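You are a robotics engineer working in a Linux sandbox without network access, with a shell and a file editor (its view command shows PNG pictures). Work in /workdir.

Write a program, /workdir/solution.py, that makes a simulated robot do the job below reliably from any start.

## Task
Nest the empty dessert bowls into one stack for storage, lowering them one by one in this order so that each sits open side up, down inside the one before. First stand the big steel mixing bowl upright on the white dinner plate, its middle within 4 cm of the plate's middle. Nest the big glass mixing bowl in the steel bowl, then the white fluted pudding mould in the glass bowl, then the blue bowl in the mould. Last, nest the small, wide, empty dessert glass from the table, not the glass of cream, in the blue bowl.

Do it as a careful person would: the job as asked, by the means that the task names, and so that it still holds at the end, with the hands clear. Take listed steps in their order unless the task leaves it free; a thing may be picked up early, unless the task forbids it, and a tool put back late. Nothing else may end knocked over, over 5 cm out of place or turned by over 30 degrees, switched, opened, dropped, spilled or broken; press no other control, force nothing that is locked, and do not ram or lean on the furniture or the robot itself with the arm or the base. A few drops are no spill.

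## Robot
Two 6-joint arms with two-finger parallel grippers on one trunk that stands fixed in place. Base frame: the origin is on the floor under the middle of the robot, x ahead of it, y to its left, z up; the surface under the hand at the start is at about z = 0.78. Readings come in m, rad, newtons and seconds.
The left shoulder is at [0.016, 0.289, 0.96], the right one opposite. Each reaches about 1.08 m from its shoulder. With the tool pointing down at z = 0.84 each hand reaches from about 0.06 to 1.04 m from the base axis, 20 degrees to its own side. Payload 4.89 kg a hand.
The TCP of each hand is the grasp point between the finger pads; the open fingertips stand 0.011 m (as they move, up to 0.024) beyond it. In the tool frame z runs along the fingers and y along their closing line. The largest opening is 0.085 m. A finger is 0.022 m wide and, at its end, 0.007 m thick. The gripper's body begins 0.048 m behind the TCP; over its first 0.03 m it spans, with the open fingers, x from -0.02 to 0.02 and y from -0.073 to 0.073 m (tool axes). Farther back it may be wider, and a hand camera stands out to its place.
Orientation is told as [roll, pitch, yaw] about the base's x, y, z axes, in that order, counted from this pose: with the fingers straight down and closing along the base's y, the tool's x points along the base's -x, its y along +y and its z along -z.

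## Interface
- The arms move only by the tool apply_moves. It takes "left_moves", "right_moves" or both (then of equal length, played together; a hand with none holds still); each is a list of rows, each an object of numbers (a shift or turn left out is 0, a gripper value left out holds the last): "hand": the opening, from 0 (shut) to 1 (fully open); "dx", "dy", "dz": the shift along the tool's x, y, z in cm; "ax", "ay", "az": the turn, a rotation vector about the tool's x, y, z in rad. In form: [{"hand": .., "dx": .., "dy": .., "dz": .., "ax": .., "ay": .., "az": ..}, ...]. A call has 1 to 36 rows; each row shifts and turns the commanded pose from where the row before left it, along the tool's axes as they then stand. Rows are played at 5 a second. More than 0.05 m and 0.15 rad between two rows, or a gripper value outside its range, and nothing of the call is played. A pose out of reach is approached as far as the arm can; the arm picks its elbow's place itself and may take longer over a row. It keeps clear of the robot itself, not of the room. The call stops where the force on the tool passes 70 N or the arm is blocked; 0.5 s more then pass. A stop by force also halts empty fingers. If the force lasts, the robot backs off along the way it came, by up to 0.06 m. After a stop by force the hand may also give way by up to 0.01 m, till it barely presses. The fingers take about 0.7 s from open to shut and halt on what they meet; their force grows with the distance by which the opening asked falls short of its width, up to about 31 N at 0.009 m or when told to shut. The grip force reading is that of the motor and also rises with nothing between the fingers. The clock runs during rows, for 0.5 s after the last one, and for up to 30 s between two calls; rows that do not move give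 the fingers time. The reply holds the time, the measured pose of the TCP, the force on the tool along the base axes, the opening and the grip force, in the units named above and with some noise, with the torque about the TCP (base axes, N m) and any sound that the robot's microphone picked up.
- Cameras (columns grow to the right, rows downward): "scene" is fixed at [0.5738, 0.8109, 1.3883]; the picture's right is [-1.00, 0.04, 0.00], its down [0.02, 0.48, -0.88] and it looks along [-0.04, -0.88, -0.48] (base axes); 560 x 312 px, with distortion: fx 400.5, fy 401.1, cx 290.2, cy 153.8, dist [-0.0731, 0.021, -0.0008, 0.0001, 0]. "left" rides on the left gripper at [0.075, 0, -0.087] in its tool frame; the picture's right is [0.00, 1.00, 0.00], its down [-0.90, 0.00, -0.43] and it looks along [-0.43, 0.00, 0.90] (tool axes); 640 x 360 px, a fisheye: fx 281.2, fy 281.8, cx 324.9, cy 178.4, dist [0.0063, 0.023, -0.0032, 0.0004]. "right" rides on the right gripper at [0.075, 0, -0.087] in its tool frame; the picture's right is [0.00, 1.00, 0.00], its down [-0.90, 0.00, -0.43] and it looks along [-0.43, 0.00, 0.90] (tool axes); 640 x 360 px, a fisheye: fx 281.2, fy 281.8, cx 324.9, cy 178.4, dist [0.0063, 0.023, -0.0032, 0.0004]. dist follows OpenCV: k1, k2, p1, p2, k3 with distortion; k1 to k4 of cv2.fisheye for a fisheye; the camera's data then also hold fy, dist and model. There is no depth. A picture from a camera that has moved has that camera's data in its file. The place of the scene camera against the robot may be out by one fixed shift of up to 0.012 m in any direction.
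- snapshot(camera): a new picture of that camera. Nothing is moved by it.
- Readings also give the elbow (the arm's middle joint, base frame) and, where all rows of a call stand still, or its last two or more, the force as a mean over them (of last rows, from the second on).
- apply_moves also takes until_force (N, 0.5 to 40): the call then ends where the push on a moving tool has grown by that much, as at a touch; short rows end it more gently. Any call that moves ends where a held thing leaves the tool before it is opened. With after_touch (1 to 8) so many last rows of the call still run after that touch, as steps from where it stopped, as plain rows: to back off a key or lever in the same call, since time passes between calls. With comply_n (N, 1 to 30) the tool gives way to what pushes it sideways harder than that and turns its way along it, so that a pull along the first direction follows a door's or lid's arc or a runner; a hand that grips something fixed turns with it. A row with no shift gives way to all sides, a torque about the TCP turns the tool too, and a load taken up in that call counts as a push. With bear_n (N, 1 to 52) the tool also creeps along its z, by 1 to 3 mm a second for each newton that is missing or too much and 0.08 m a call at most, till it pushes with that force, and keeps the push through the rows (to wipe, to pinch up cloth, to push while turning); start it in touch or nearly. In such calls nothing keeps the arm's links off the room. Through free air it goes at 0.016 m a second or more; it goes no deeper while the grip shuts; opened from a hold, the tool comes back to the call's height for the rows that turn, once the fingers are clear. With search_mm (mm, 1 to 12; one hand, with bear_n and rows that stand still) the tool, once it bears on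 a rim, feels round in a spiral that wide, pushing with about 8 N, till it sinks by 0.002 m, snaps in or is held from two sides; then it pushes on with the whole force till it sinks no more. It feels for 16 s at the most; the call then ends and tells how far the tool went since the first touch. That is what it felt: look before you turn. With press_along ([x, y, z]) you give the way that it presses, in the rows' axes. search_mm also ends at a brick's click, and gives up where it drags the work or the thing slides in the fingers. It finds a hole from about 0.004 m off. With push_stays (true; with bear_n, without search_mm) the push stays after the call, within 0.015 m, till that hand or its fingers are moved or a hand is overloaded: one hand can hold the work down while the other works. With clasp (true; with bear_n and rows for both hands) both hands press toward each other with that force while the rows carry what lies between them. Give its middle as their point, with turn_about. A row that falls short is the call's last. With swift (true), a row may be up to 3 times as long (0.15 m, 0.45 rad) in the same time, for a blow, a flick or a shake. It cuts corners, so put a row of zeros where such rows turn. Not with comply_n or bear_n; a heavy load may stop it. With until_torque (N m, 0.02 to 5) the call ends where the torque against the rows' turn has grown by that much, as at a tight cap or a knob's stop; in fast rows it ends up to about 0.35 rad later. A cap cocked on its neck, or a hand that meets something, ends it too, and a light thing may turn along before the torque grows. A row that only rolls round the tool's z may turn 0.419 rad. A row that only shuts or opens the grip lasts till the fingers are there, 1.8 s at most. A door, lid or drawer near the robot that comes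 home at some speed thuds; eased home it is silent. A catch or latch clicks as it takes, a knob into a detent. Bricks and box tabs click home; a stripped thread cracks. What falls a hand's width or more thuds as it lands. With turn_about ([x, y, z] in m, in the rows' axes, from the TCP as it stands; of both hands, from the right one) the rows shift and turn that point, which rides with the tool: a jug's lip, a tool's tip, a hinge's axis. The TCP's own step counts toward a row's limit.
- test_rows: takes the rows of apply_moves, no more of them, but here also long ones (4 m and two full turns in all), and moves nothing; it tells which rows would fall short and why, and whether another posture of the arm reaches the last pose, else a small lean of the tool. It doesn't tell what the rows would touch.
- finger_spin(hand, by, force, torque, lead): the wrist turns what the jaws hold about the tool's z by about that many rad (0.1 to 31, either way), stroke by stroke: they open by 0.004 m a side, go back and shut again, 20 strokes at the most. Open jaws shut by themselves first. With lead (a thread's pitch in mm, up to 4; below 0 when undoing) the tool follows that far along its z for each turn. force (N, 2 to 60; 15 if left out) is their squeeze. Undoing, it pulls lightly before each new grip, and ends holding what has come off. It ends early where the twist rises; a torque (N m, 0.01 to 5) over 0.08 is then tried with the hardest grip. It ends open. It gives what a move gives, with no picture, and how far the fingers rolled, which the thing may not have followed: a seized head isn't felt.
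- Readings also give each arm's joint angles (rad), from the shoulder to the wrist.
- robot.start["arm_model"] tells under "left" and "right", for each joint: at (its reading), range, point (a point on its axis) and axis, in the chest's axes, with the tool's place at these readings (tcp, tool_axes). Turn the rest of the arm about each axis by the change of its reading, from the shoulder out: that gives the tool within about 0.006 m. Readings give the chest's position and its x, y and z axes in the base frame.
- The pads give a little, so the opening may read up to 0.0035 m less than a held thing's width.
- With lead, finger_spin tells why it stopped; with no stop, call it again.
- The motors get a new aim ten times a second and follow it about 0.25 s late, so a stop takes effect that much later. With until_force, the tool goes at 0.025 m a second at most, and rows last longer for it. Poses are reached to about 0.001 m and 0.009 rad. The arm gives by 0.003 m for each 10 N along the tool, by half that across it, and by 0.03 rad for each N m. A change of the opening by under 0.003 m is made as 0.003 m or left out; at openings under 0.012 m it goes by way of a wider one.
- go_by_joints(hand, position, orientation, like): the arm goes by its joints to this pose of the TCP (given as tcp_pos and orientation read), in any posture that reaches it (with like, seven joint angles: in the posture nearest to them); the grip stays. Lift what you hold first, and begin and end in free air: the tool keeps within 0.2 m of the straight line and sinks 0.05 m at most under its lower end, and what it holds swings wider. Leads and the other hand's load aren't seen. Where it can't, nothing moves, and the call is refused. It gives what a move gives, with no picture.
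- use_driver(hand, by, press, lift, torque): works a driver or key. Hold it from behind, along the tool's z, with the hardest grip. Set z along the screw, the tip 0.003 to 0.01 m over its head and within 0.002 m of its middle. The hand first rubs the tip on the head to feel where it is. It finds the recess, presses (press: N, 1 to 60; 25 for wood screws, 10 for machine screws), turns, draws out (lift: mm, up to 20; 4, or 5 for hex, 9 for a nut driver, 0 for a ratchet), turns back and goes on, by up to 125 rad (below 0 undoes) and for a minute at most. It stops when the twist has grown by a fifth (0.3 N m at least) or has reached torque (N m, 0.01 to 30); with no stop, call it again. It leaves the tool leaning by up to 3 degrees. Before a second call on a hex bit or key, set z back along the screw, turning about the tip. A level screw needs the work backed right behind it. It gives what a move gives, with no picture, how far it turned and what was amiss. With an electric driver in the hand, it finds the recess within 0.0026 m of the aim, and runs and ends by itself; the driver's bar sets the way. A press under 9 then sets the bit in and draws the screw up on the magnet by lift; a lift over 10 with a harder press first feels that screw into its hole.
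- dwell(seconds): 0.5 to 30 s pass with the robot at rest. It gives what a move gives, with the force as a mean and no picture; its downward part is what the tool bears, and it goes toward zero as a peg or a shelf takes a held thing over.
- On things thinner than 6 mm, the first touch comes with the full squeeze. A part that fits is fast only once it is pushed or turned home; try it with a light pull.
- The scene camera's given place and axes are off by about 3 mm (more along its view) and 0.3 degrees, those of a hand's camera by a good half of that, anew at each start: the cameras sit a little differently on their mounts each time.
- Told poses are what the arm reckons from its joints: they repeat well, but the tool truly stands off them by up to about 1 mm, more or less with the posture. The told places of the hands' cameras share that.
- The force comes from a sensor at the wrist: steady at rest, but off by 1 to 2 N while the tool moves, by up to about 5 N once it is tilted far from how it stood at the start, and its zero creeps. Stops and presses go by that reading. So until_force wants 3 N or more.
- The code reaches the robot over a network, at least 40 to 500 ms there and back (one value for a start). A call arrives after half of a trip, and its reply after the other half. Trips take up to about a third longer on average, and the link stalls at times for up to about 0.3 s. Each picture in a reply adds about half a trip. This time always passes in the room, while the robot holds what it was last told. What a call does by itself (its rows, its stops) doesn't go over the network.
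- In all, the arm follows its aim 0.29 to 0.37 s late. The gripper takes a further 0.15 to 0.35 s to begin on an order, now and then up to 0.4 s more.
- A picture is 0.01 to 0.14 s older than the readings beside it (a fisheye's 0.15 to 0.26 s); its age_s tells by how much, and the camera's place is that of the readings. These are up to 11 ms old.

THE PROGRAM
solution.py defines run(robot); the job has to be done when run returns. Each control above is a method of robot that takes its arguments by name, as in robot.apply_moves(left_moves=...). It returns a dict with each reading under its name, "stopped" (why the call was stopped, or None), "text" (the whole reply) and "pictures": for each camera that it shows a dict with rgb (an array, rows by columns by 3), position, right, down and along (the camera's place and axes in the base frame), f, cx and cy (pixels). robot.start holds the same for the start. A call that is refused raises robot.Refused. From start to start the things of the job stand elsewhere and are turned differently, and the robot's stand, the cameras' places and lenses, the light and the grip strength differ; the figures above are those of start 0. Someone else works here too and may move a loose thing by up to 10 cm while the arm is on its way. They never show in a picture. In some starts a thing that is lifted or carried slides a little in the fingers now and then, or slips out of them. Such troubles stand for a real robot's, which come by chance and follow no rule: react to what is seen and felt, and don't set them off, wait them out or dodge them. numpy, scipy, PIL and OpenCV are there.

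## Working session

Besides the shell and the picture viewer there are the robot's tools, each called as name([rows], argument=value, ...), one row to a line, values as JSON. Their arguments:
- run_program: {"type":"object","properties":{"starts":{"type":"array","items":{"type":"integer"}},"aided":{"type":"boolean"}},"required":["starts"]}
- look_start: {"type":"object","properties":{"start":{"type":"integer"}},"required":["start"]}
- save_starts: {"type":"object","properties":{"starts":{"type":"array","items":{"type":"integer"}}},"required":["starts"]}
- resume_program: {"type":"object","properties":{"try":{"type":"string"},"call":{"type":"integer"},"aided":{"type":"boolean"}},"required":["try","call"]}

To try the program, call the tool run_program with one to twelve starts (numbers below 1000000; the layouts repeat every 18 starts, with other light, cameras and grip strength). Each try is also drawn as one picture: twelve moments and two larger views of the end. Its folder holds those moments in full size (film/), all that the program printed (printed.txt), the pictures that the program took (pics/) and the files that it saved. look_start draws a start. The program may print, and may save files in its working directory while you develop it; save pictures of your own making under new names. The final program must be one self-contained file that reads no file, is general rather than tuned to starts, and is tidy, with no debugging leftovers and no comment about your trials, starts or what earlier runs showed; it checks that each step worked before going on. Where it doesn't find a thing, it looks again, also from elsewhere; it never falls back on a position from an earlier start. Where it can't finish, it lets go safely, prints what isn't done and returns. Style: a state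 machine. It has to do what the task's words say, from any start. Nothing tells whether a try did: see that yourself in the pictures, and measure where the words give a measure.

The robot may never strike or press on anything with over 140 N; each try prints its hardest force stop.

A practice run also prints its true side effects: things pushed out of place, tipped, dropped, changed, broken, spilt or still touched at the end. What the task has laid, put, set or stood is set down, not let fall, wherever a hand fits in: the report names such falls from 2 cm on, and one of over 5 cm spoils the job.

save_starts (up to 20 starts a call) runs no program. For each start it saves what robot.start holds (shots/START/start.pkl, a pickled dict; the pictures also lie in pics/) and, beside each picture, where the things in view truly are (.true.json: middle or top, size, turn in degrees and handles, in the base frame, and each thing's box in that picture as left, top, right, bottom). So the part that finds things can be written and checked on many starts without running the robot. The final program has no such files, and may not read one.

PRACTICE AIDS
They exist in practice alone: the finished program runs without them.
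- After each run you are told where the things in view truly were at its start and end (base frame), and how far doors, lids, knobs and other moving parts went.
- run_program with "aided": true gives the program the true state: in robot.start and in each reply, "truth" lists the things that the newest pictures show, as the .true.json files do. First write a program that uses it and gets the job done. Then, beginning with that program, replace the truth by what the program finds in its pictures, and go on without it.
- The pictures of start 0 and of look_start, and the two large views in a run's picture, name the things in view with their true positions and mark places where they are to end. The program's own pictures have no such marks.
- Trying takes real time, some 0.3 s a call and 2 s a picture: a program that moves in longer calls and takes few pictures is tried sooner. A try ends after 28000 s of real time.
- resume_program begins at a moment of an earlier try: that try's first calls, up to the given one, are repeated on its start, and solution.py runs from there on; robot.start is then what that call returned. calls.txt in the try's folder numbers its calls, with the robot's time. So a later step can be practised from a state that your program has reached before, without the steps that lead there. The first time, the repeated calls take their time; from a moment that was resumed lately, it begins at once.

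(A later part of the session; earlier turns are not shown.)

View /tmp/mleft.png

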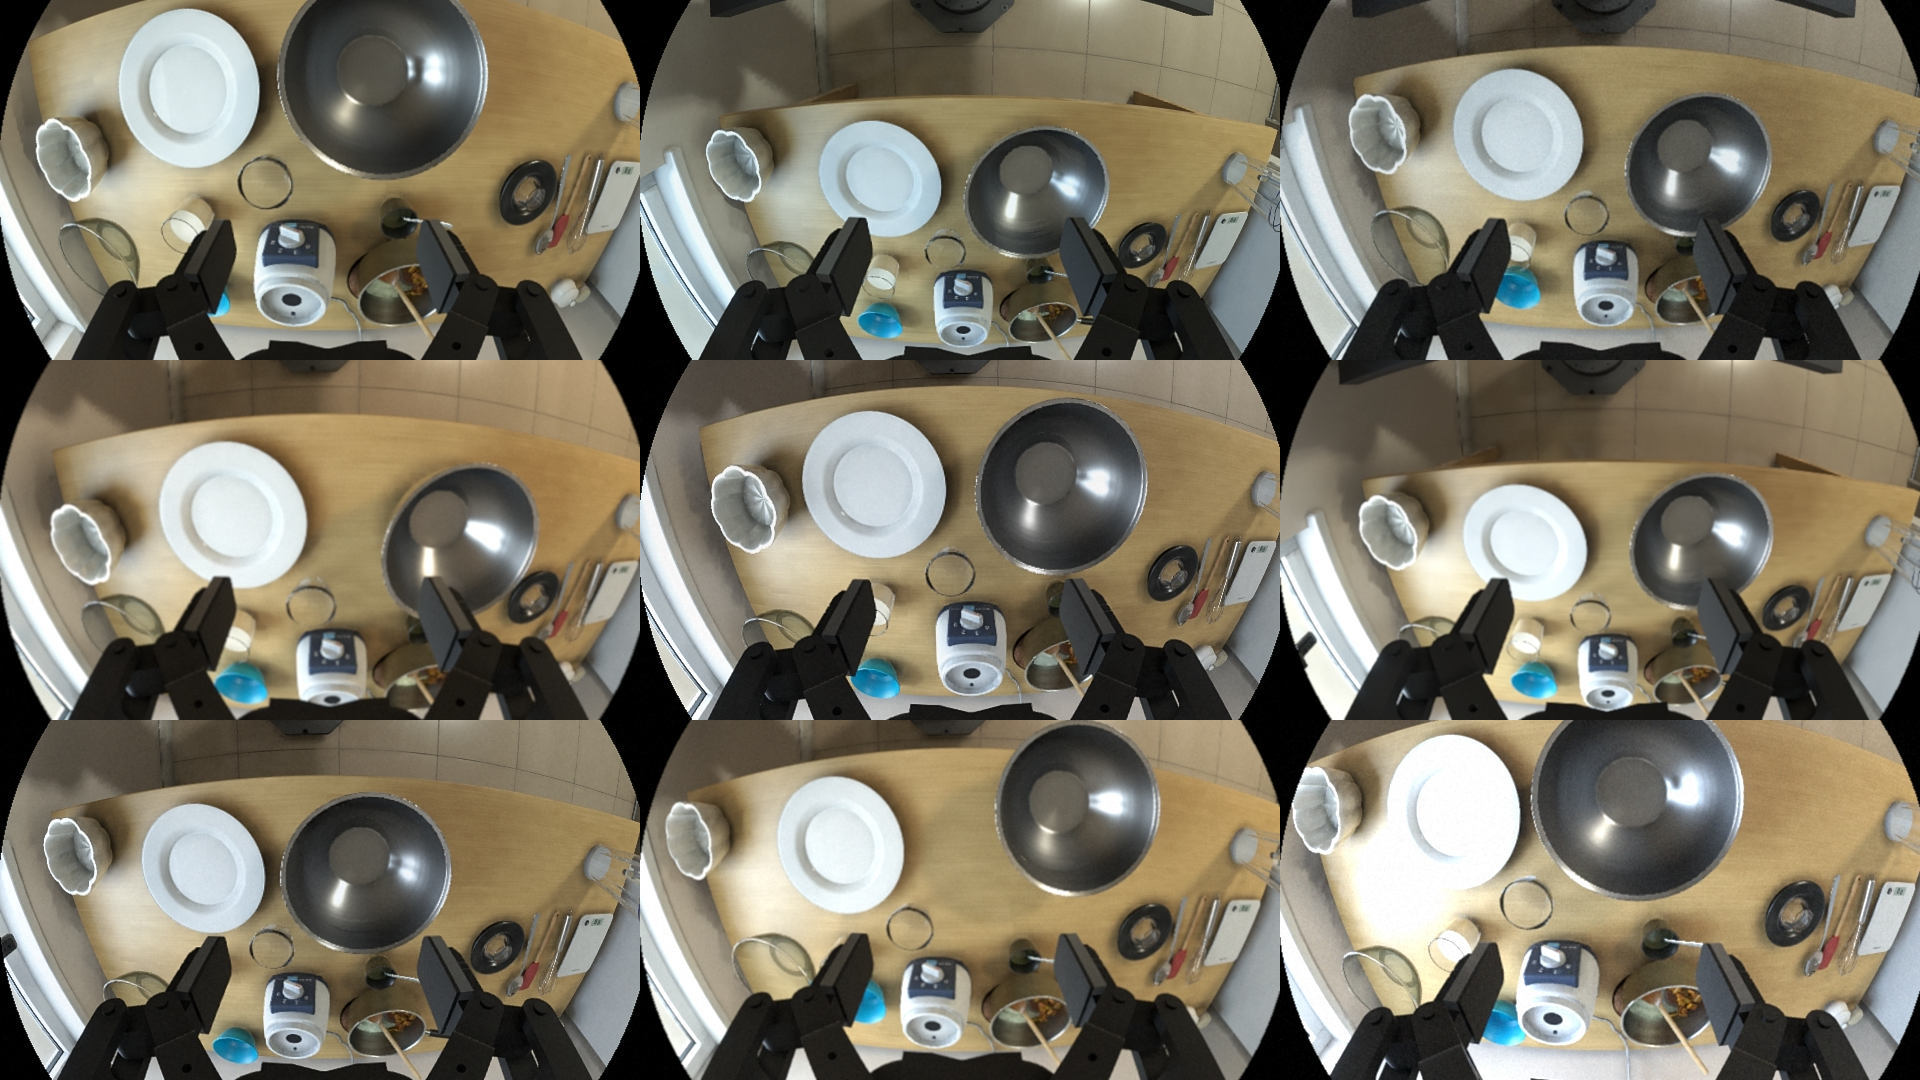

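View /tmp/mright.png

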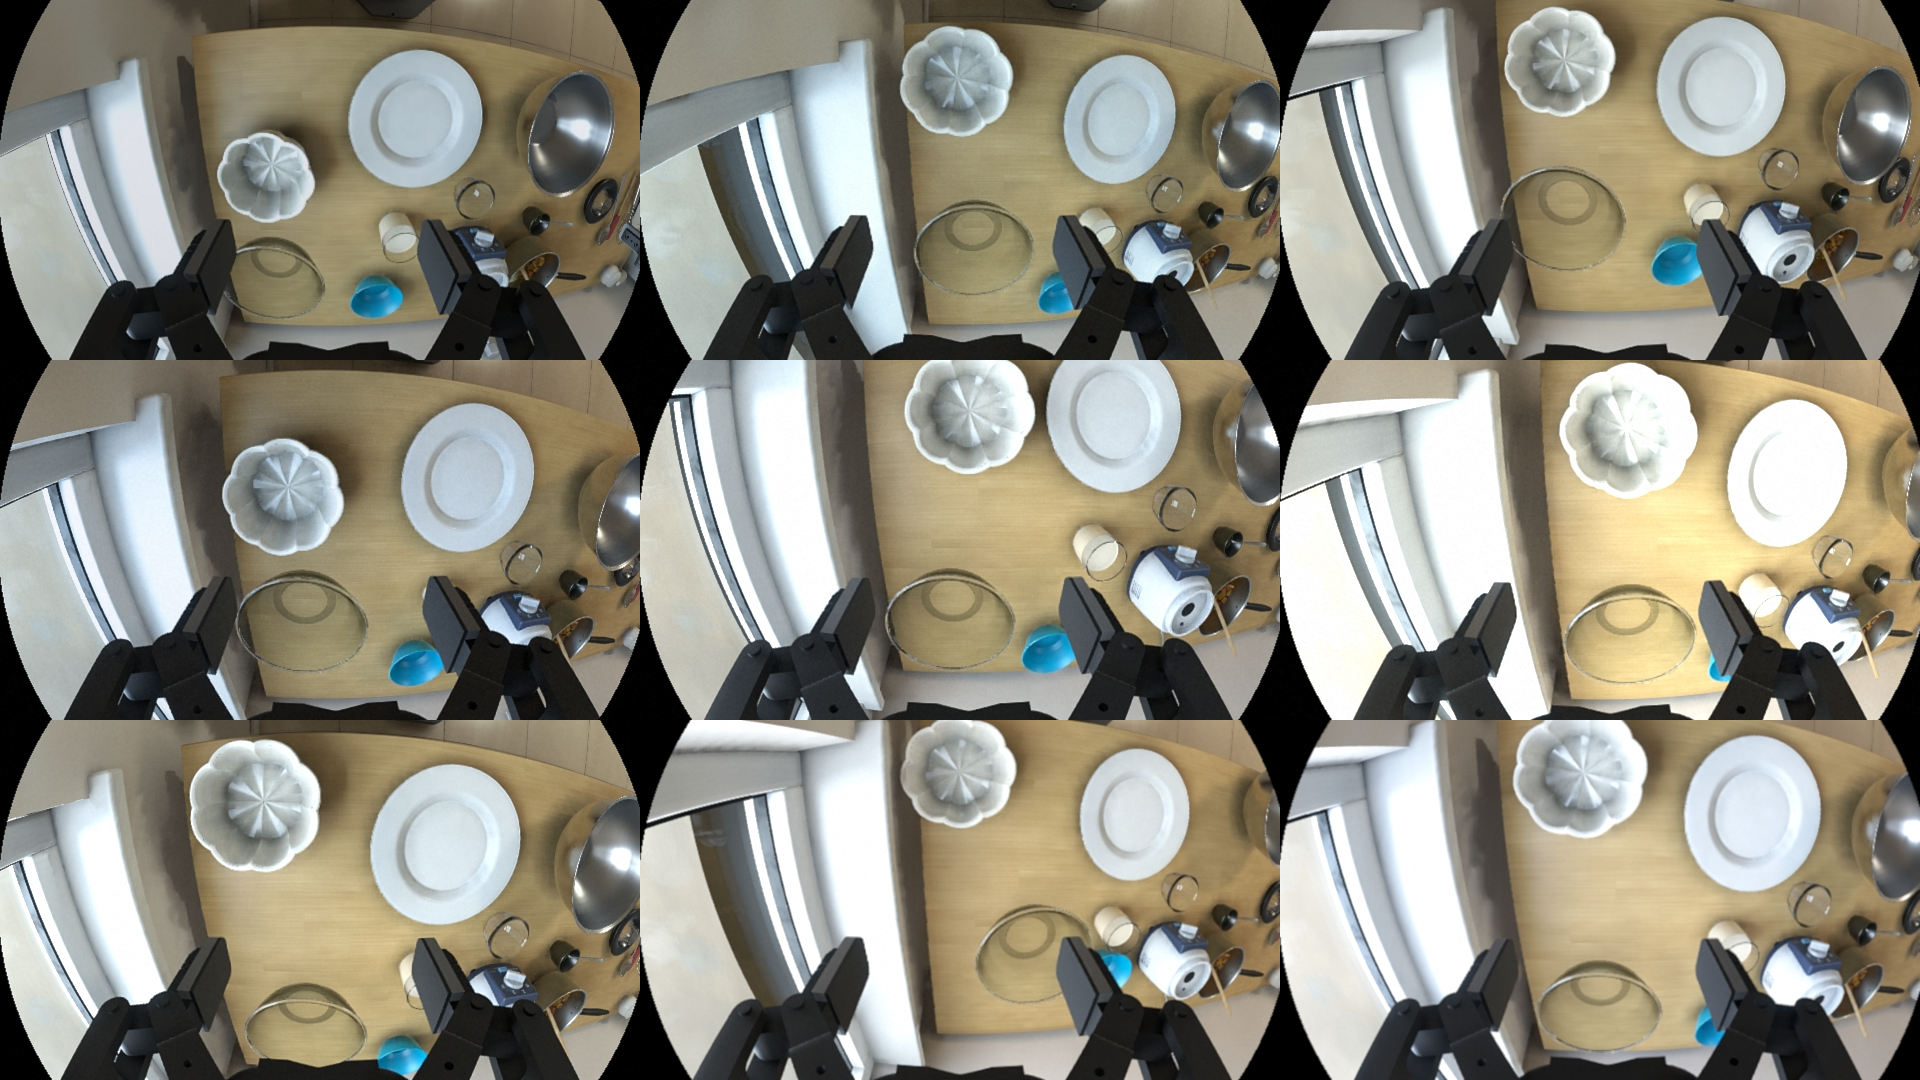

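```bash
cd /workdir; mkdir -p dev; cat > dev/lib0.py <<'E'
import numpy as np, cv2, pickle
from scipy.spatial.transform import Rotation as Rot
R0=np.diag([-1.,1,-1])
def rpy(o): return Rot.from_euler('xyz',o).as_matrix()@R0
def unit(v): v=np.asarray(v,float); return v/np.linalg.norm(v)
class Bot:
    def __init__(s,robot):
        s.r=robot; s.last=robot.start; s.truth={}; s.note(robot.start); s.n=0
    def note(s,rep):
        if 'left_tcp_pos' in rep or 'right_tcp_pos' in rep: s.last={**s.last,**rep}
        tr=rep.get('truth')
        if tr:
            if isinstance(tr,dict): tr=tr.get('things',tr)
            for t in tr: s.truth[t['name']]=t
        return rep
    def pose(s,h): return np.array(s.last[h+'_tcp_pos']),rpy(s.last[h+'_orientation'])
    def rows(s,h,p,R,step=0.04,turn=0.12):
        p0,Ra=s.pose(h); rv=Rot.from_matrix(Ra.T@R).as_rotvec()
        n=int(max(1,np.ceil(np.linalg.norm(p-p0)/step),np.ceil(np.linalg.norm(rv)/turn)))
        out=[]
        for i in range(n):
            Ri=Ra@Rot.from_rotvec(rv*i/n).as_matrix(); d=Ri.T@(p-p0)/n*100
            out.append(dict(dx=d[0],dy=d[1],dz=d[2],ax=rv[0]/n,ay=rv[1]/n,az=rv[2]/n))
        return [{k:float(v) for k,v in r.items()} for r in out]
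    def go(s,h,p,R=None,hand=None,step=0.04,turn=0.12,**kw):
        p=np.array(p,float)
        if R is None: R=s.pose(h)[1]
        rows=s.rows(h,p,R,step,turn)
        if hand is not None: rows[0]['hand']=hand
        for i in range(0,len(rows),36):
            rep=s.note(s.r.apply_moves(**{h+'_moves':rows[i:i+36]},**kw))
            if rep['stopped']: break
        s.show(h,'go',rep,p,R); return rep
    def show(s,h,tag,rep,p=None,R=None):
        q,Q=s.pose(h); e=''
        if p is not None: e=f'err {np.round((q-p)*1000,1)} {np.round(Rot.from_matrix(Q@R.T).as_rotvec(),3)}'
        print(f"t{s.last['time_s']} {h} {tag} {q} {e} F{s.last[h+'_contact_force']} M{s.last[h+'_moment']} w{s.last[h+'_gripper_width']} g{s.last[h+'_finger_force']} {rep['stopped'] or ''}")
    def grip(s,h,v,n=2):
        rep=s.note(s.r.apply_moves(**{h+'_moves':[{'hand':v}]+[{}]*n})); s.show(h,'grip',rep); return rep
    def snap(s,c,name=None):
        rep=s.note(s.r.snapshot(camera=c)); pic=rep['pictures'][c]
        if name: pickle.dump(dict(pic=pic,truth=dict(s.truth),last={k:v for k,v in s.last.items() if k not in('pictures','truth')}),open(name+'.pkl','wb'))
        return pic
def look_R(fwd_yaw,pitch):
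    return rpy([0,-pitch,fwd_yaw])
def cam_at(pos,target,flip=False):
    """TCP pose that puts the hand camera at pos looking at target"""
    d=np.array(target,float)-pos; yaw=np.arctan2(d[1],d[0]); el=np.arctan2(np.hypot(d[0],d[1]),-d[2])
    R=look_R(yaw,el-np.radians(25.5))
    return np.array(pos)-R@np.array([0.075,0,-0.087]),R
def rim_R(az,lean,side):
    """grip at azimuth az of the rim, leaning outward; side=+1: tool y points outward"""
    o=np.array([np.cos(az),np.sin(az),0]); up=np.array([0,0,1.])
    z=-np.cos(lean)*up-np.sin(lean)*o; y=side*(np.cos(lean)*o-np.sin(lean)*up)
    return np.column_stack([np.cross(y,z),y,z])
E
cat > dev/ex1.py <<'E'
def run(robot):
    b=Bot(robot)
    print(robot.start['truth'] if not isinstance(robot.start['truth'],list) else len(robot.start['truth']))
    C=lambda n:np.array(b.truth[n]['centre'])
    st,gl,mo,bl,de,pl=[C(n) for n in ['steel mixing bowl','glass mixing bowl','fluted pudding mould','blue bowl','dessert glass','dinner plate']]
    def view(h,pos,tg,name,hi=1.1):
        p,R=cam_at(np.array(pos,float),tg)
        rep=b.go(h,[p[0],p[1],max(hi,p[2])],R,hand=1.0); b.go(h,p,R); b.snap(h,name); b.go(h,[p[0],p[1],max(hi,p[2])],R)
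        return rep
    rep=b.go('left',[0.45,0.35,1.15])
    print(rep['text'],rep.keys(),rep['pictures'].keys())
    view('right',mo+[-0.24,0,0.05],mo+[0,0,0.06],'mould_side')
    view('right',mo+[-0.03,0,0.25],mo,'mould_top')
    view('right',de+[-0.17,-0.15,0.05],de+[0,0,0.06],'dess_side')
    view('right',de+[-0.08,-0.02,0.2],de,'dess_top')
    view('right',st+[0,-0.36,0.03],st+[0,0,0.06],'steel_side')
    view('right',gl+[-0.24,0.14,0.05],gl+[0,0,0.06],'glass_side')
    view('right',gl+[-0.05,0.0,0.28],gl,'glass_top')
    view('right',bl+[-0.2,-0.08,0.12],bl+[0,0,0.05],'blue_side')
    view('right',bl+[-0.1,-0.02,0.2],bl,'blue_top')
    b.go('right',[0.45,-0.35,1.15],rpy([0,0,0]))
    view('left',st+[-0.03,0,0.3],st,'steel_top')
E
cat dev/lib0.py dev/ex1.py > solution.py
```

```text
(no output)
```

run_program(starts=[6], aided=true)

```text
start 6: the program ran to its end; ended at 65 s after 42 calls; force stops 0; side effects: none; picture: runs/002_start6/film.png
truly, at the start (base frame, m): steel mixing bowl middle [0.55, 0.14, 0.842], turned -90.0 degrees; dinner plate middle [0.57, -0.17, 0.792], turned -90.0 degrees; glass mixing bowl middle [0.922, -0.41, 0.83], turned -86.0 degrees; steel bowl top [0.55, 0.14, 0.784], turned -90.0 degrees; fluted pudding mould middle [0.502, -0.465, 0.82], turned 18.0 degrees; glass bowl top [0.922, -0.41, 0.786], turned -86.0 degrees; blue bowl middle [1.089, -0.182, 0.811], turned -77.0 degrees; mould top [0.502, -0.465, 0.785], turned 18.0 degrees; dessert glass middle [0.72, -0.03, 0.811], turned -90.0 degrees; drinking glass middle [0.808, -0.191, 0.826], turned -90.0 degrees
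truly, at the end (base frame, m): steel mixing bowl middle [0.55, 0.14, 0.842], turned -90.0 degrees; dinner plate middle [0.57, -0.17, 0.792], turned -90.0 degrees; glass mixing bowl middle [0.922, -0.41, 0.83], turned -86.0 degrees; steel bowl top [0.55, 0.14, 0.784], turned -90.0 degrees; fluted pudding mould middle [0.502, -0.465, 0.82], turned 18.0 degrees; glass bowl top [0.922, -0.41, 0.786], turned -86.0 degrees; blue bowl middle [1.089, -0.182, 0.811], turned -77.0 degrees; mould top [0.502, -0.465, 0.785], turned 18.0 degrees; dessert glass middle [0.72, -0.03, 0.811], turned -90.0 degrees; blender speed dial middle [0.807, 0.009, 0.857], turned to 0.0 degrees (shut 0.0, open 135.0); teaspoon middle [0.792, 0.224, 0.834], turned -75.0 degrees; small black cup middle [0.798, 0.195, 0.808], turned -90.0 degrees; pulse button middle [0.813, 0.004, 0.818], slid to -0.0 (shut 0.0, open 0.003); blender base middle [0.895, 0.009, 0.857], turned -90.0 degrees
truly, parts that move: blender speed dial turns from 0 (shut) to 135 (open) degrees: 0 at the start, 0 to 0 on the way, 0 at the end; pulse button slides from 0 (shut) to 3 (open) mm: -0 at the start, -0 to -0 on the way, -0 at the end; jug safety pin slides from 0 (shut) to 5 (open) mm: -0 at the start, -0 to -0 on the way, -0 at the end
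.1 right go [ 0.5492 -0.1125  0.9108] err [-0.8 -0.4 -0.5] [-0.001  0.004 -0.003] F[2.2, -1.2, -1.8] M[0.29, 0.1, 0.35] w0.0851 g0.0 
t33.9 right go [ 0.5499 -0.1114  1.1005] err [-0.1  0.7  0.5] [-0.003  0.003  0.002] F[2.2, -1.0, -2.5] M[0.39, 0.09, 0.32] w0.0851 g0.0 
t38.3 right go [ 0.778  -0.3244  1.1008] err [1.3 0.9 0.8] [ 0.003 -0.007  0.003] F[-1.1, 2.2, -0.4] M[-0.16, -0.09, -0.18] w0.0851 g0.1 
t40.1 right go [ 0.7757 -0.3255  0.9134] err [-1.  -0.2 -0.8] [ 0.002 -0.     0.004] F[-0.8, 1.7, -0.4] M[-0.11, -0.06, -0.12] w0.0851 g0.0 
t41.9 right go [ 0.7774 -0.3253  1.1002] err [ 0.7 -0.   0.2] [ 0.003  0.004 -0.006] F[-1.7, 1.9, -0.6] M[-0.16, -0.15, -0.11] w0.0851 g0.0 
t44.8 right go [ 0.8934 -0.3936  1.1004] err [-27.8  16.4   0.4] [-0.073 -0.277 -0.083] F[-0.3, 0.1, 0.5] M[-0.01, -0.03, -0.01] w0.0851 g0.1 
t45.7 right go [ 0.8934 -0.3935  1.0964] err [-27.8  16.5  90.2] [-0.073 -0.268 -0.082] F[-0.1, 0.1, 0.4] M[-0.01, 0.0, 0.0] w0.0851 g0.0 
t46.7 right go [ 0.8925 -0.394   1.0959] err [-28.7  16.   -4.1] [-0.07  -0.264 -0.076] F[0.2, 0.3, 0.1] M[-0.04, 0.03, 0.0] w0.0851 g0.1 
t49.1 right go [ 0.9956 -0.2197  1.0994] err [ 0.1 -0.3 -0.6] [-0.005 -0.    -0.005] F[-0.4, 0.6, -2.1] M[0.0, -0.25, -0.06] w0.0851 g0.1 
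t50.8 right go [ 0.9959 -0.2191  0.9255] err [ 0.4  0.3 -0. ] [ 0.003 -0.002  0.001] F[-0.5, 0.0, -1.4] M[0.07, -0.2, 0.0] w0.0851 g0.1 
t52.6 right go [ 0.9955 -0.2189  1.0989] err [-0.   0.5 -1.1] [-0.003  0.003  0.003] F[-0.4, 0.4, -2.2] M[0.03, -0.26, -0.05] w0.0851 g0.1 
t54.0 right go [ 1.018  -0.2087  1.0997] err [-46.8 -21.9  -0.3] [ 0.151 -0.5    0.117] F[-0.1, 0.5, -1.4] M[-0.01, -0.11, -0.03] w0.0851 g0.1 
t54.9 right go [ 1.02   -0.2078  1.0923] err [-44.8 -21.  166.3] [ 0.148 -0.488  0.116] F[0.0, 0.3, -1.2] M[-0.02, -0.1, -0.02] w0.0851 g0.1 
t55.8 right go [ 1.019  -0.2079  1.0919] err [-45.8 -21.1  -8.1] [ 0.147 -0.484  0.115] F[-0.2, 0.2, -1.1] M[-0.01, -0.1, -0.01] w0.0851 g0.0 
t60.5 right go [ 0.4499 -0.3476  1.1518] err [-0.1  2.4  1.8] [-0.005  0.002  0.002] F[0.2, 0.2, -0.3] M[-0.04, 0.04, 0.0] w0.0851 g0.0 
t62.6 left go [0.5605 0.1401 1.1003] err [-0.6  0.1  0.3] [ 0.005  0.002 -0.004] F[0.1, -1.1, -0.5] M[0.14, 0.02, -0.04] w0.0851 g0.1 
t63.7 left go [0.562  0.1395 1.0346] err [ 0.9 -0.5 -0.1] [-0.008 -0.     0.007] F[-0.6, -0.6, 1.0] M[0.09, -0.14, 0.0] w0.0851 g0.1 
t64.9 left go [0.561  0.1402 1.0994] err [-0.1  0.2 -0.6] [-0.    -0.003 -0.002] F[-0.2, -0.1, -0.1] M[0.03, -0.06, 0.02] w0.0851 g0.0
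```

```bash
cd /workdir; ls runs/002_start6 runs/002_start6/*/ | head -90 | tr '\n' ' '; head -c 5500 runs/002_start6/printed.txt; head -5 runs/002_start6/calls.txt
```

```text
runs/002_start6: blue_side.pkl blue_top.pkl calls.txt dess_side.pkl dess_top.pkl film film.png glass_side.pkl glass_top.pkl mould_side.pkl mould_top.pkl pics printed.txt solution.py steel_side.pkl steel_top.pkl  runs/002_start6/film/: 00_0s.png 01_5s.png 02_10s.png 03_15s.png 04_23s.png 05_30s.png 06_38s.png 07_45s.png 08_51s.png 09_56s.png 10_63s.png 11_65s.png  runs/002_start6/pics/: 000_left.json 000_left.png 000_right.json 000_right.png 000_scene.json 000_scene.png 005_right.json 005_right.png 010_right.json 010_right.png 015_right.json 015_right.png 020_right.json 020_right.png 025_right.json 025_right.png 030_right.json 030_right.png 035_right.json 035_right.png 040_right.json 040_right.png 044_right.json 044_right.png 051_left.json 051_left.png 10
t2.3 left go [0.449  0.3506 1.1501] err [-1.   0.6  0.1] [-0.003  0.     0.   ] F[-0.8, -0.4, -0.1] M[0.06, -0.11, 0.0] w0.0851 g0.0 
time_s: 2.3
left_tcp_pos: [0.449, 0.3506, 1.1501]
left_orientation: [-0.003, 0.0, 0.0]
left_contact_force: [-0.8, -0.4, -0.1]
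left_moment: [0.06, -0.11, 0.0]
left_gripper_width: 0.0851
left_finger_force: 0.0
left_joint angles: [-0.171, -0.284, 0.0, 1.794, 1.508, 1.567, -0.171]
left_elbow: [-0.057, 0.393, 1.3681]
right_tcp_pos: [0.5359, -0.3747, 1.1202]
right_orientation: [0.002, -0.002, 0.0]
right_contact_force: [-0.1, 0.0, -0.1]
right_moment: [0.0, -0.01, 0.0]
right_gripper_width: 0.0851
right_finger_force: 0.0
right_joint angles: [-0.19, -0.077, 0.0, 1.703, 1.628, 1.569, -0.188]
right_elbow: [0.0289, -0.4071, 1.3841]
left joints allow a turn about the tool's z of: [2.793, -3.142]
chest position: [-0.0001, 0.0001, 0.96]
chest axes: [[1.0, 0.0, 0.0001], [0.0, 1.0, 0.0001], [-0.0001, -0.0001, 1.0]] dict_keys(['stopped', 'text', 'time_s', 'left_tcp_pos', 'left_orientation', 'left_contact_force', 'left_moment', 'left_gripper_width', 'left_finger_force', 'left_joint angles', 'left_elbow', 'right_tcp_pos', 'right_orientation', 'right_contact_force', 'right_moment', 'right_gripper_width', 'right_finger_force', 'right_joint angles', 'right_elbow', "left joints allow a turn about the tool's z of", 'chest position', 'chest axes', 'truth', 'pictures']) dict_keys([])
t4.3 right go [ 0.4273 -0.4337  1.1062] err [55.8 31.3  6.2] [-0.001  0.391  0.003] F[-0.5, 1.2, -0.5] M[-0.12, -0.09, -0.11] w0.0851 g0.1 
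t5.2 right go [ 0.4271 -0.435   1.1052] err [ 55.6  30.  200.4] [0.001 0.394 0.004] F[-0.5, 1.1, -1.0] M[-0.11, -0.15, -0.09] w0.0851 g0.1 
t6.2 right go [ 0.427  -0.435   1.1052] err [55.5 30.   5.2] [0.001 0.394 0.004] F[-1.0, 1.1, -1.2] M[-0.12, -0.22, -0.09] w0.0851 g0.0 
t9.0 right go [ 0.5146 -0.4643  1.1002] err [-0.6  0.7  0.2] [-0.004 -0.004 -0.001] F[0.3, 0.1, 0.9] M[-0.01, 0.02, 0.01] w0.0851 g0.1 
t10.4 right go [ 0.5154 -0.4647  0.964 ] err [0.2 0.3 0.4] [-0.002 -0.001 -0.   ] F[0.6, 0.0, 0.9] M[0.01, 0.05, 0.01] w0.0851 g0.1 
t12.0 right go [ 0.5148 -0.4658  1.0994] err [-0.4 -0.8 -0.6] [ 0.007 -0.005 -0.   ] F[0.9, -0.2, 0.5] M[0.03, 0.11, -0.01] w0.0851 g0.1 
t15.5 right go [ 0.6331 -0.1081  1.0988] err [ 1.1 -0.5 -1.2] [-0.007  0.006 -0.004] F[0.5, -0.3, -2.4] M[0.21, -0.24, 0.11] w0.0851 g0.1 
t18.3 right go [ 0.6299 -0.1028  0.9289] err [-2.1  4.8 32.8] [ 0.002 -0.002  0.005] F[0.5, -0.2, -2.7] M[0.24, -0.26, 0.08] w0.0851 g0.2 stopped in row 6 (right hand): the arm was blocked (forearm on something outside); the commanded pose is now the measured one
t20.3 right go [ 0.6318 -0.1076  1.1003] err [-0.2  0.   0.3] [ 0.002 -0.    -0.001] F[0.6, -0.2, -2.8] M[0.24, -0.26, 0.09] w0.0851 g0.1 
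t23.2 right go [ 0.7083 -0.0323  1.0995] err [ 0.2  0.7 -0.5] [-0.002 -0.001 -0.003] F[0.3, 0.3, 0.8] M[-0.04, 0.05, 0.0] w0.0851 g0.0 
t25.0 right go [ 0.7072 -0.0336  0.9199] err [-0.9 -0.6 -0.2] [-0.002  0.001  0.005] F[-0.3, 0.3, 0.1] M[-0.05, -0.02, 0.01] w0.0851 g0.1 
t26.8 right go [ 0.7081 -0.0334  1.1001] err [-0.  -0.4  0.1] [-0.002 -0.001 -0.002] F[-0.2, 0.1, -0.1] M[-0.01, -0.02, 0.0] w0.0851 g0.1 
t30.5 right go [ 0.5506 -0.1128  1.1006] err [ 0.6 -0.7  0.6] [ 0.007 -0.001 -0.002] F[2.1, -0.9, -2.5] M[0.38, 0.08, 0.31] w0.0851 g0.0 
t32.1 right go [ 0.5492 -0.1125  0.9108] err [-0.8 -0.4 -0.5] [-0.001  0.004 -0.003] F[2.2, -1.2, -1.8] M[0.29, 0.1, 0.35] w0.0851 g0.0 
t33.9 right go [ 0.5499 -0.1114  1.1005] err [-0.1  0.7  0.5] [-0.003  0.003  0.002] F[2.2, -1.0, -2.5] M[0.39, 0.09, 0.32] w0.0851 g0.0 
t38.3 right go [ 0.778  -0.3244  1.1008] err [1.3 0.9 0.8] [ 0.003 -0.007  0.003] F[-1.1, 2.2, -0.4] M[-0.16, -0.09, -0.18] w0.0851 g0.1 
t40.1 right go [ 0.7757 -0.3255  0.9134] err [-1.  -0.2 -0.8] [ 0.002 -0.     0.004] F[-0.8, 1.7, -0.4] M[-0.11, -0.06, -0.12] w0.0851 g0.0 
t41.9 right go [ 0.7774 -0.3253  1.1002] err [ 0.7 -0.   0.2] [ 0.003  0.004 -0.006] F[-1.7, 1.9, -0.6] M[-0.16, -0.15, -0.11] w0.0851 g0.0 
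t44.8 right go [ 0.8934 -0.3936  1.1004] err [-27.8  16.4   0.4] [-0.073 -0.277 -0.083] F[-0.3, 0.1, 0.5] M[-0.01, -0.03, -0.01] w0.0851 g0.1 
t45.7 right go [ 0.8934 -0.3935  1.0964] err [-27.8  16.5  90.2] [-0.073 -0.268 -0.082] F[-0.1, 0.1, 0.4] M[-0.01, 0.0, 0.0] w0.0851 g0.0 
t46.7 right go [ 0.8925 -0.394   1.0959] err [-28.7  16.   -4.1] [-0.07  -0.264 -0.076] F[0.2, 0.3, 0.1] M[-0.04, 0.03, 0.0] w0.0851 g0.1 
t49.1 right go [ 0.9956 -0.2197  1.0994] err [ 0.1 -0.3 -0.6] [-0.005 -0.    -0.005] F[-0.4, 0.6, -2.1] M[0.0, -0.25, -0.06] w0.0851 g0.1 
t50.8 right go [ 0.9959 -0.2191  0.9255] err [ 0.4  0.3 -0. ] [ 0.003 -0.002  0.001] F[-0.5, 0.0, -1.4] M[0.07, -0.2, 0.0] w0.0851 g0.1 
t52.6 right go [ 0.9955 -0.2189  1.0989] err [-0.   0.5 -1.1] [-0.003  0.003  0.003] F[-0.4, 0.4, -2.2] M[0.03, -0.26, -0.05] w0.0851 g0.1 
t54.0 right go [ 1.018  -0.2087  1.0997] err [-46.8 -21.9  -0.3] [ 0.151 -0.5    0.117] F[-0.1, 0.5, -1.4] M[-0.01, -0.11, -0.03] w0.0851 g0.1 
t54.9 right go [ 1.02   -0.2078  1.0923] err [-44.8 -21.  166.3] [ 0.148 -0.488  0.116] F[0.0, 0.3, -1.2] M[-0.02, -0.1, -0.02] w0.0851 g0.1 
t55.8 right go [ 1.019  -0.2079  1.0919] err [-45.8 -21.1  -8.1] [ 0.147 -0.484  0.115] F[-0.2, 0.2, -1.1] M[-0.01, -0.1, -0.01] w0.0851 g0.0 
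t60.5 right go [ 0.4499 -0.3476  1.1518] err [-0.1  2.4  1.8] [-0.005  0.002  0.002] F[0.2, 0.2, -0.3] M[-0.04, 0.04, 0.0] w0.0851 g0.0 
t62.6 left go [0.5605 0.1401 1.1003] err [-0.6  0.1  0.3] [ 0.005  0.01 2.3 s apply_moves
2 4.3 s apply_moves
3 5.2 s apply_moves
4 5.3 s snapshot
5 6.2 s apply_moves
```

```bash
cd /workdir; python3 -c "
import cv2,numpy as np,pickle
n=['mould_side','mould_top','dess_side','dess_top','steel_side','glass_side','blue_side','steel_top','glass_top']
ims=[pickle.load(open(f'runs/002_start6/{k}.pkl','rb'))['pic']['rgb'][:,:,::-1] for k in n]
cv2.imwrite('/tmp/m.png',np.vstack([np.hstack(ims[i*3:i*3+3]) for i in range(3)]))
"
```

```text
(no output)
```

View /tmp/m.png

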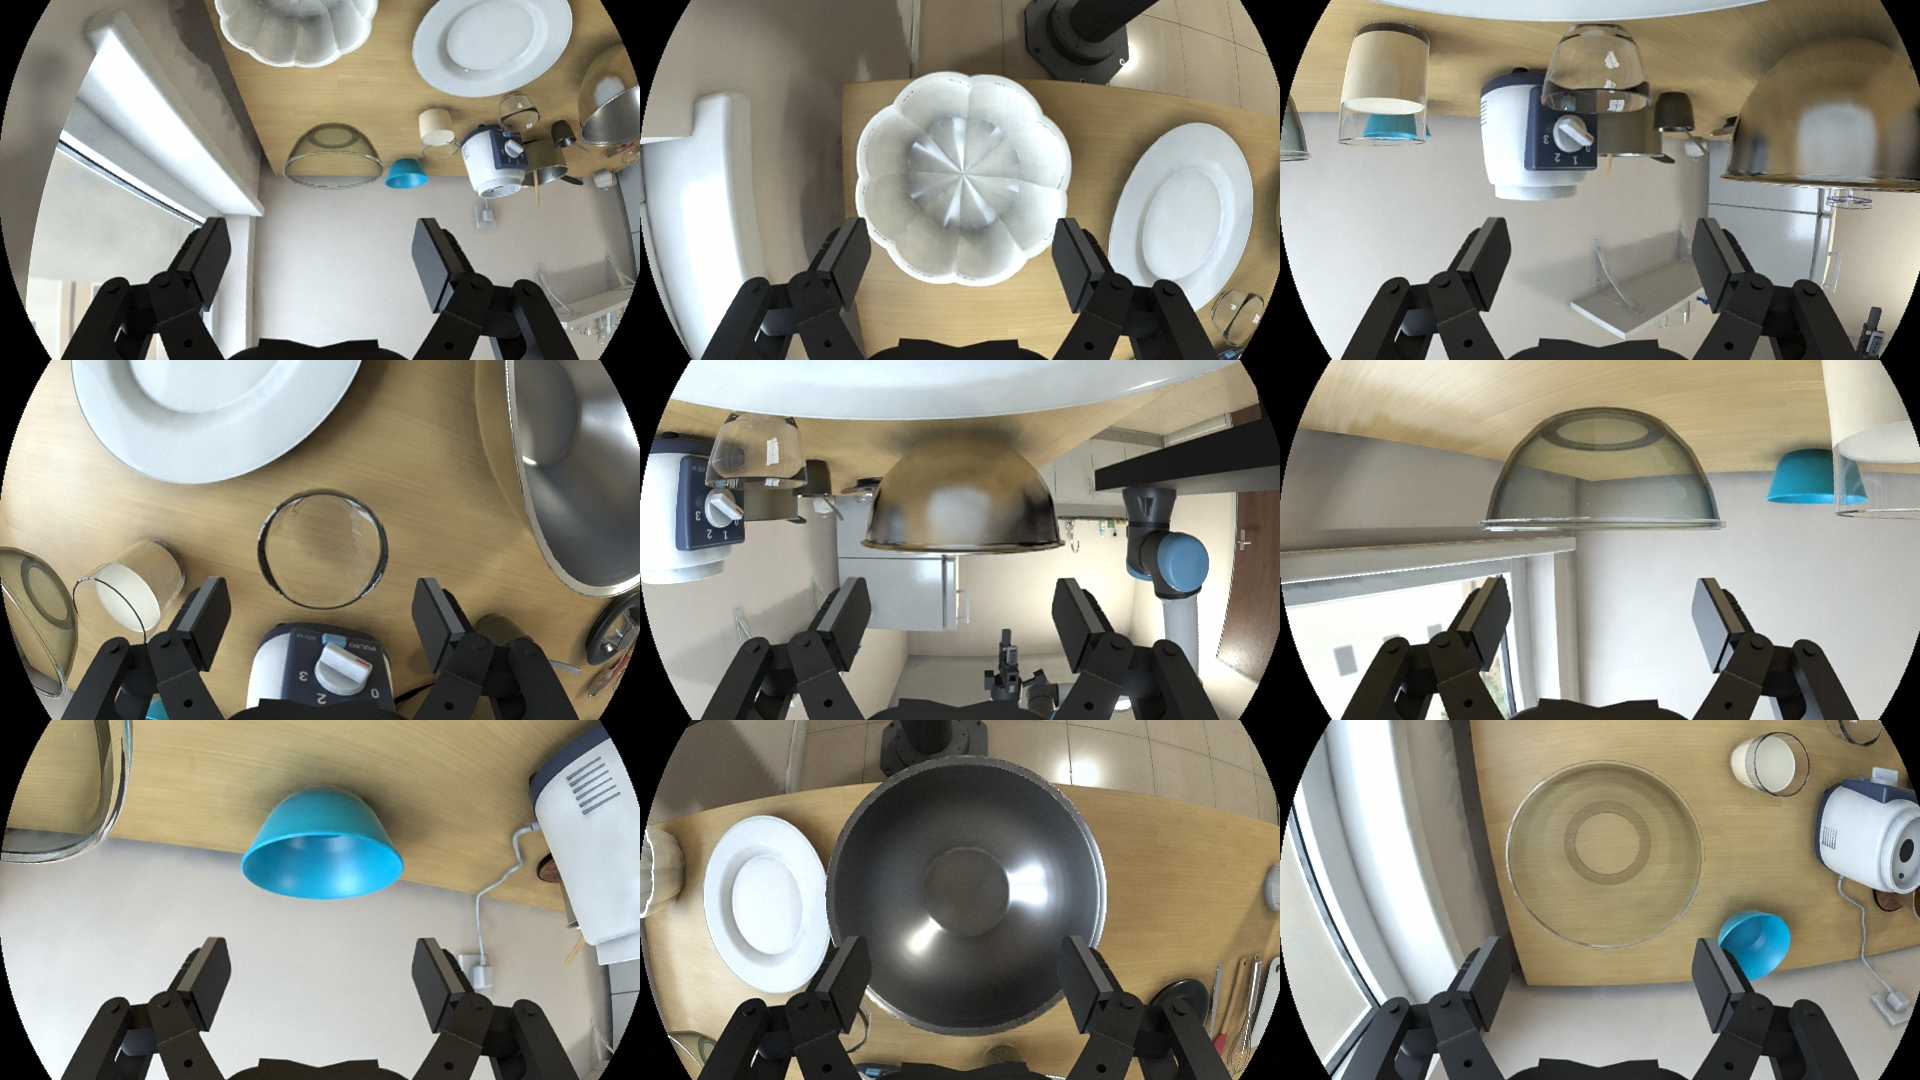

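View /workdir/runs/002_start6/film.png

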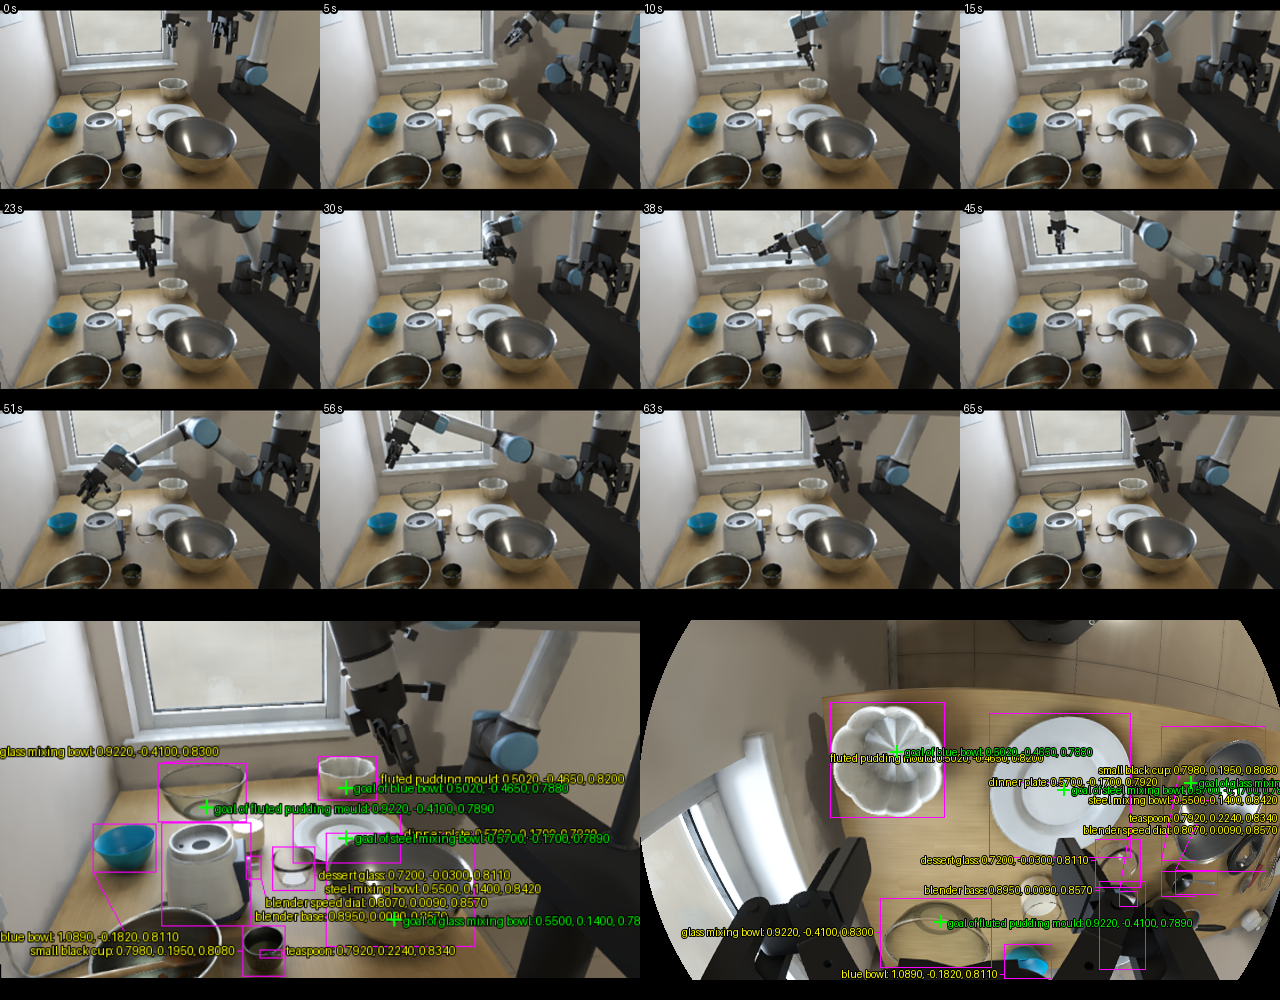

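```bash
cd /workdir; cat > dev/cam.py <<'E'
import numpy as np, cv2
def project(pic,P):
    d=np.asarray(P,float)-pic['position']
    x,y,z=d@pic['right'],d@pic['down'],d@pic['along']
    k=pic.get('dist'); 
    if pic.get('model')=='fisheye':
        r=np.hypot(x,y)+1e-12; t=np.arctan2(r,z); t2=t*t
        td=t*(1+t2*(k[0]+t2*(k[1]+t2*(k[2]+t2*k[3])))); u,v=x/r*td,y/r*td
    else:
        z=np.maximum(z,1e-3); a,b=x/z,y/z; r2=a*a+b*b; g=1+r2*(k[0]+r2*(k[1]+r2*k[4]))
        u=a*g+2*k[2]*a*b+k[3]*(r2+2*a*a); v=b*g+k[2]*(r2+2*b*b)+2*k[3]*a*b
    return np.stack([pic['cx']+pic['f']*u,pic['cy']+pic['fy']*v],-1)
def sample(pic,P,img=None):
    uv=project(pic,P).astype(np.float32)
    return cv2.remap(pic['rgb'] if img is None else img,uv[...,0],uv[...,1],cv2.INTER_CUBIC)
E
cat > dev/prof.py <<'E'
import pickle,sys; sys.path.insert(0,'dev')
from cam import *
out=[]
for f,n in [('steel_side','steel mixing bowl'),('glass_side','glass mixing bowl'),('blue_side','blue bowl'),('dess_side','dessert glass')]:
    d=pickle.load(open(f'runs/002_start6/{f}.pkl','rb')); pic=d['pic']; c=np.array(d['truth'][n]['centre'])
    v=pic['position'][:2]-c[:2]; D=np.linalg.norm(v); v/=D; w=np.array([-v[1],v[0]])
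    S=3000; r,z=np.meshgrid(np.arange(-.14*S,.14*S)/S,(0.135*S-np.arange(0.145*S))/S)
    s=np.abs(r)/D; xy=c[:2]+(r*np.sqrt(1-s*s))[...,None]*w+(np.abs(r)*s)[...,None]*v
    im=sample(pic,np.dstack([xy,z+0.78]))[:,:,::-1].copy()
    for k in range(-14,15):
        for j in range(0,14): cv2.circle(im,(int((k/100+.14)*S),int((0.135-j/100)*S)),1+(k%5==0 and j%5==0)*2,(0,0,255),-1)
    out.append(im)
cv2.imwrite('/tmp/m.png',np.vstack([np.hstack(out[:2]),np.hstack(out[2:])]))
E
python3 dev/prof.py
```

```text
(no output)
```

View /tmp/m.png

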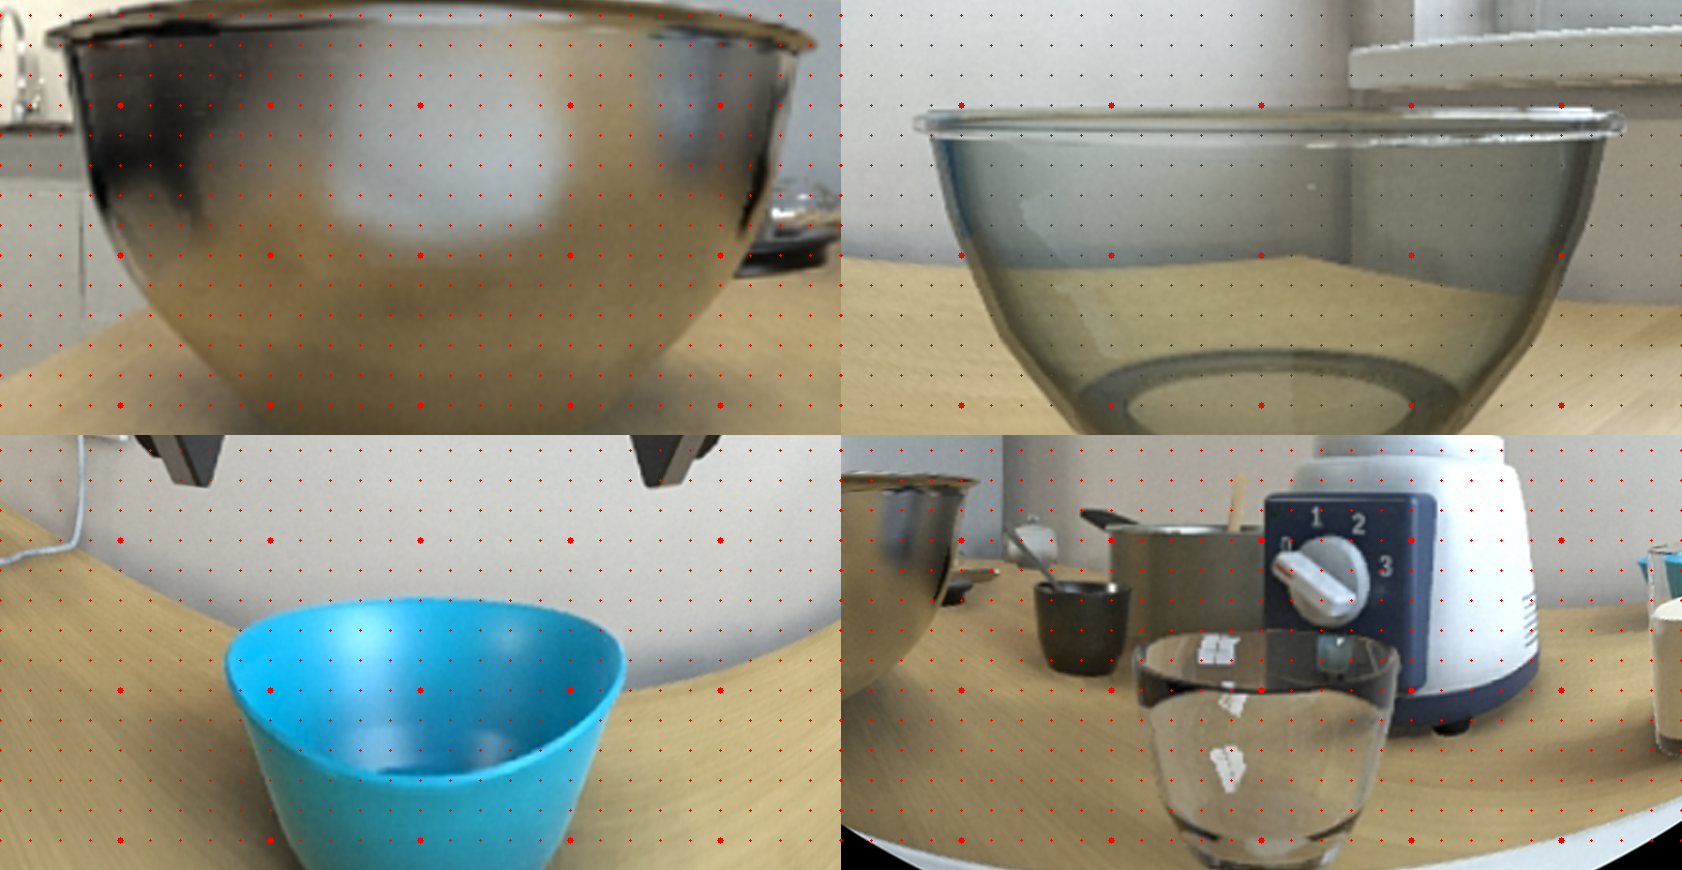

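```bash
cd /workdir; python3 - <<'E'
s=open('dev/lib0.py').read()
s=s.replace("s.note(robot.start); s.n=0","s.note(robot.start); s.n=0; s.cmd={h:s.pose(h) for h in('left','right')}")
s=s.replace("p0,Ra=s.pose(h); rv","p0,Ra=s.cmd[h]; rv")
s=s.replace("if R is None: R=s.pose(h)[1]","if R is None: R=s.cmd[h][1]")
s=s.replace("        s.show(h,'go',rep,p,R); return rep","""        s.cmd[h]=(p,R)
        if rep['stopped'] or np.linalg.norm(s.pose(h)[0]-p)>0.012: s.cmd[h]=s.pose(h); print('   !!',[l for l in rep['text'].split('\\n') if not l.startswith(('left_','right_','chest','time_s','left joints','right joints'))])
        s.show(h,'go',rep,p,R); return rep
    def dwell(s,h,t=0.6):
        rep=s.note(s.r.dwell(seconds=t)); s.show(h,'dwell',rep,*s.cmd[h]); return rep
    def tell(s,n):
        t=s.truth[n]; print('   TRUE',n,t['centre'],'tilt',t['tilt'],t['foot_top_z'],'yaw',t['yaw'])""")
open('dev/lib0.py','w').write(s)
E
cat > dev/ex2.py <<'E'
def run(robot):
    b=Bot(robot)
    C=lambda n:np.array(b.truth[n]['centre'])
    def test(n,h,az,lean,r,top,depth,side,tag,lift=0.05):
        c=C(n); R=rim_R(np.radians(az),np.radians(lean),side); o=np.array([np.cos(np.radians(az)),np.sin(np.radians(az)),0])
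        print('====',n,az,lean,depth)
        rim=np.array([c[0],c[1],top])+r*o; p=rim+R[:,2]*(depth-0.024)
        pre=p-R[:,2]*0.07
        b.go(h,[pre[0],pre[1],1.05],R,hand=0.45); b.go(h,pre); b.go(h,p,step=0.02); b.dwell(h)
        b.grip(h,0.0,4); b.dwell(h); b.snap('scene'); b.tell(n)
        b.go(h,p+[0,0,lift],step=0.008); b.dwell(h,1.0); b.snap(h,tag); b.tell(n); b.dwell(h,3.0); b.snap('scene',tag+'_s'); b.tell(n)
        b.go(h,p,step=0.008); b.grip(h,0.45,3); b.go(h,pre); b.go(h,[pre[0],pre[1],1.1]); b.snap('scene'); b.tell(n)
    test('steel mixing bowl','left',90,10,0.123,0.905,0.033,1,'steel10')
    test('steel mixing bowl','left',90,20,0.123,0.905,0.033,1,'steel20')
    b.go('left',[0.45,0.35,1.15],rpy([0,0,0]))
    test('glass mixing bowl','right',150,15,0.111,0.881,0.033,1,'glass15')
    test('glass mixing bowl','right',150,25,0.111,0.881,0.018,1,'glass25')
    test('fluted pudding mould','right',130,12,0.085,0.86,0.025,1,'mould')
    test('blue bowl','right',190,25,0.065,0.841,0.022,1,'blue')
    test('dessert glass','right',120,5,0.043,0.843,0.022,1,'dess')
E
cat dev/lib0.py dev/ex2.py > solution.py
```

```text
(no output)
```

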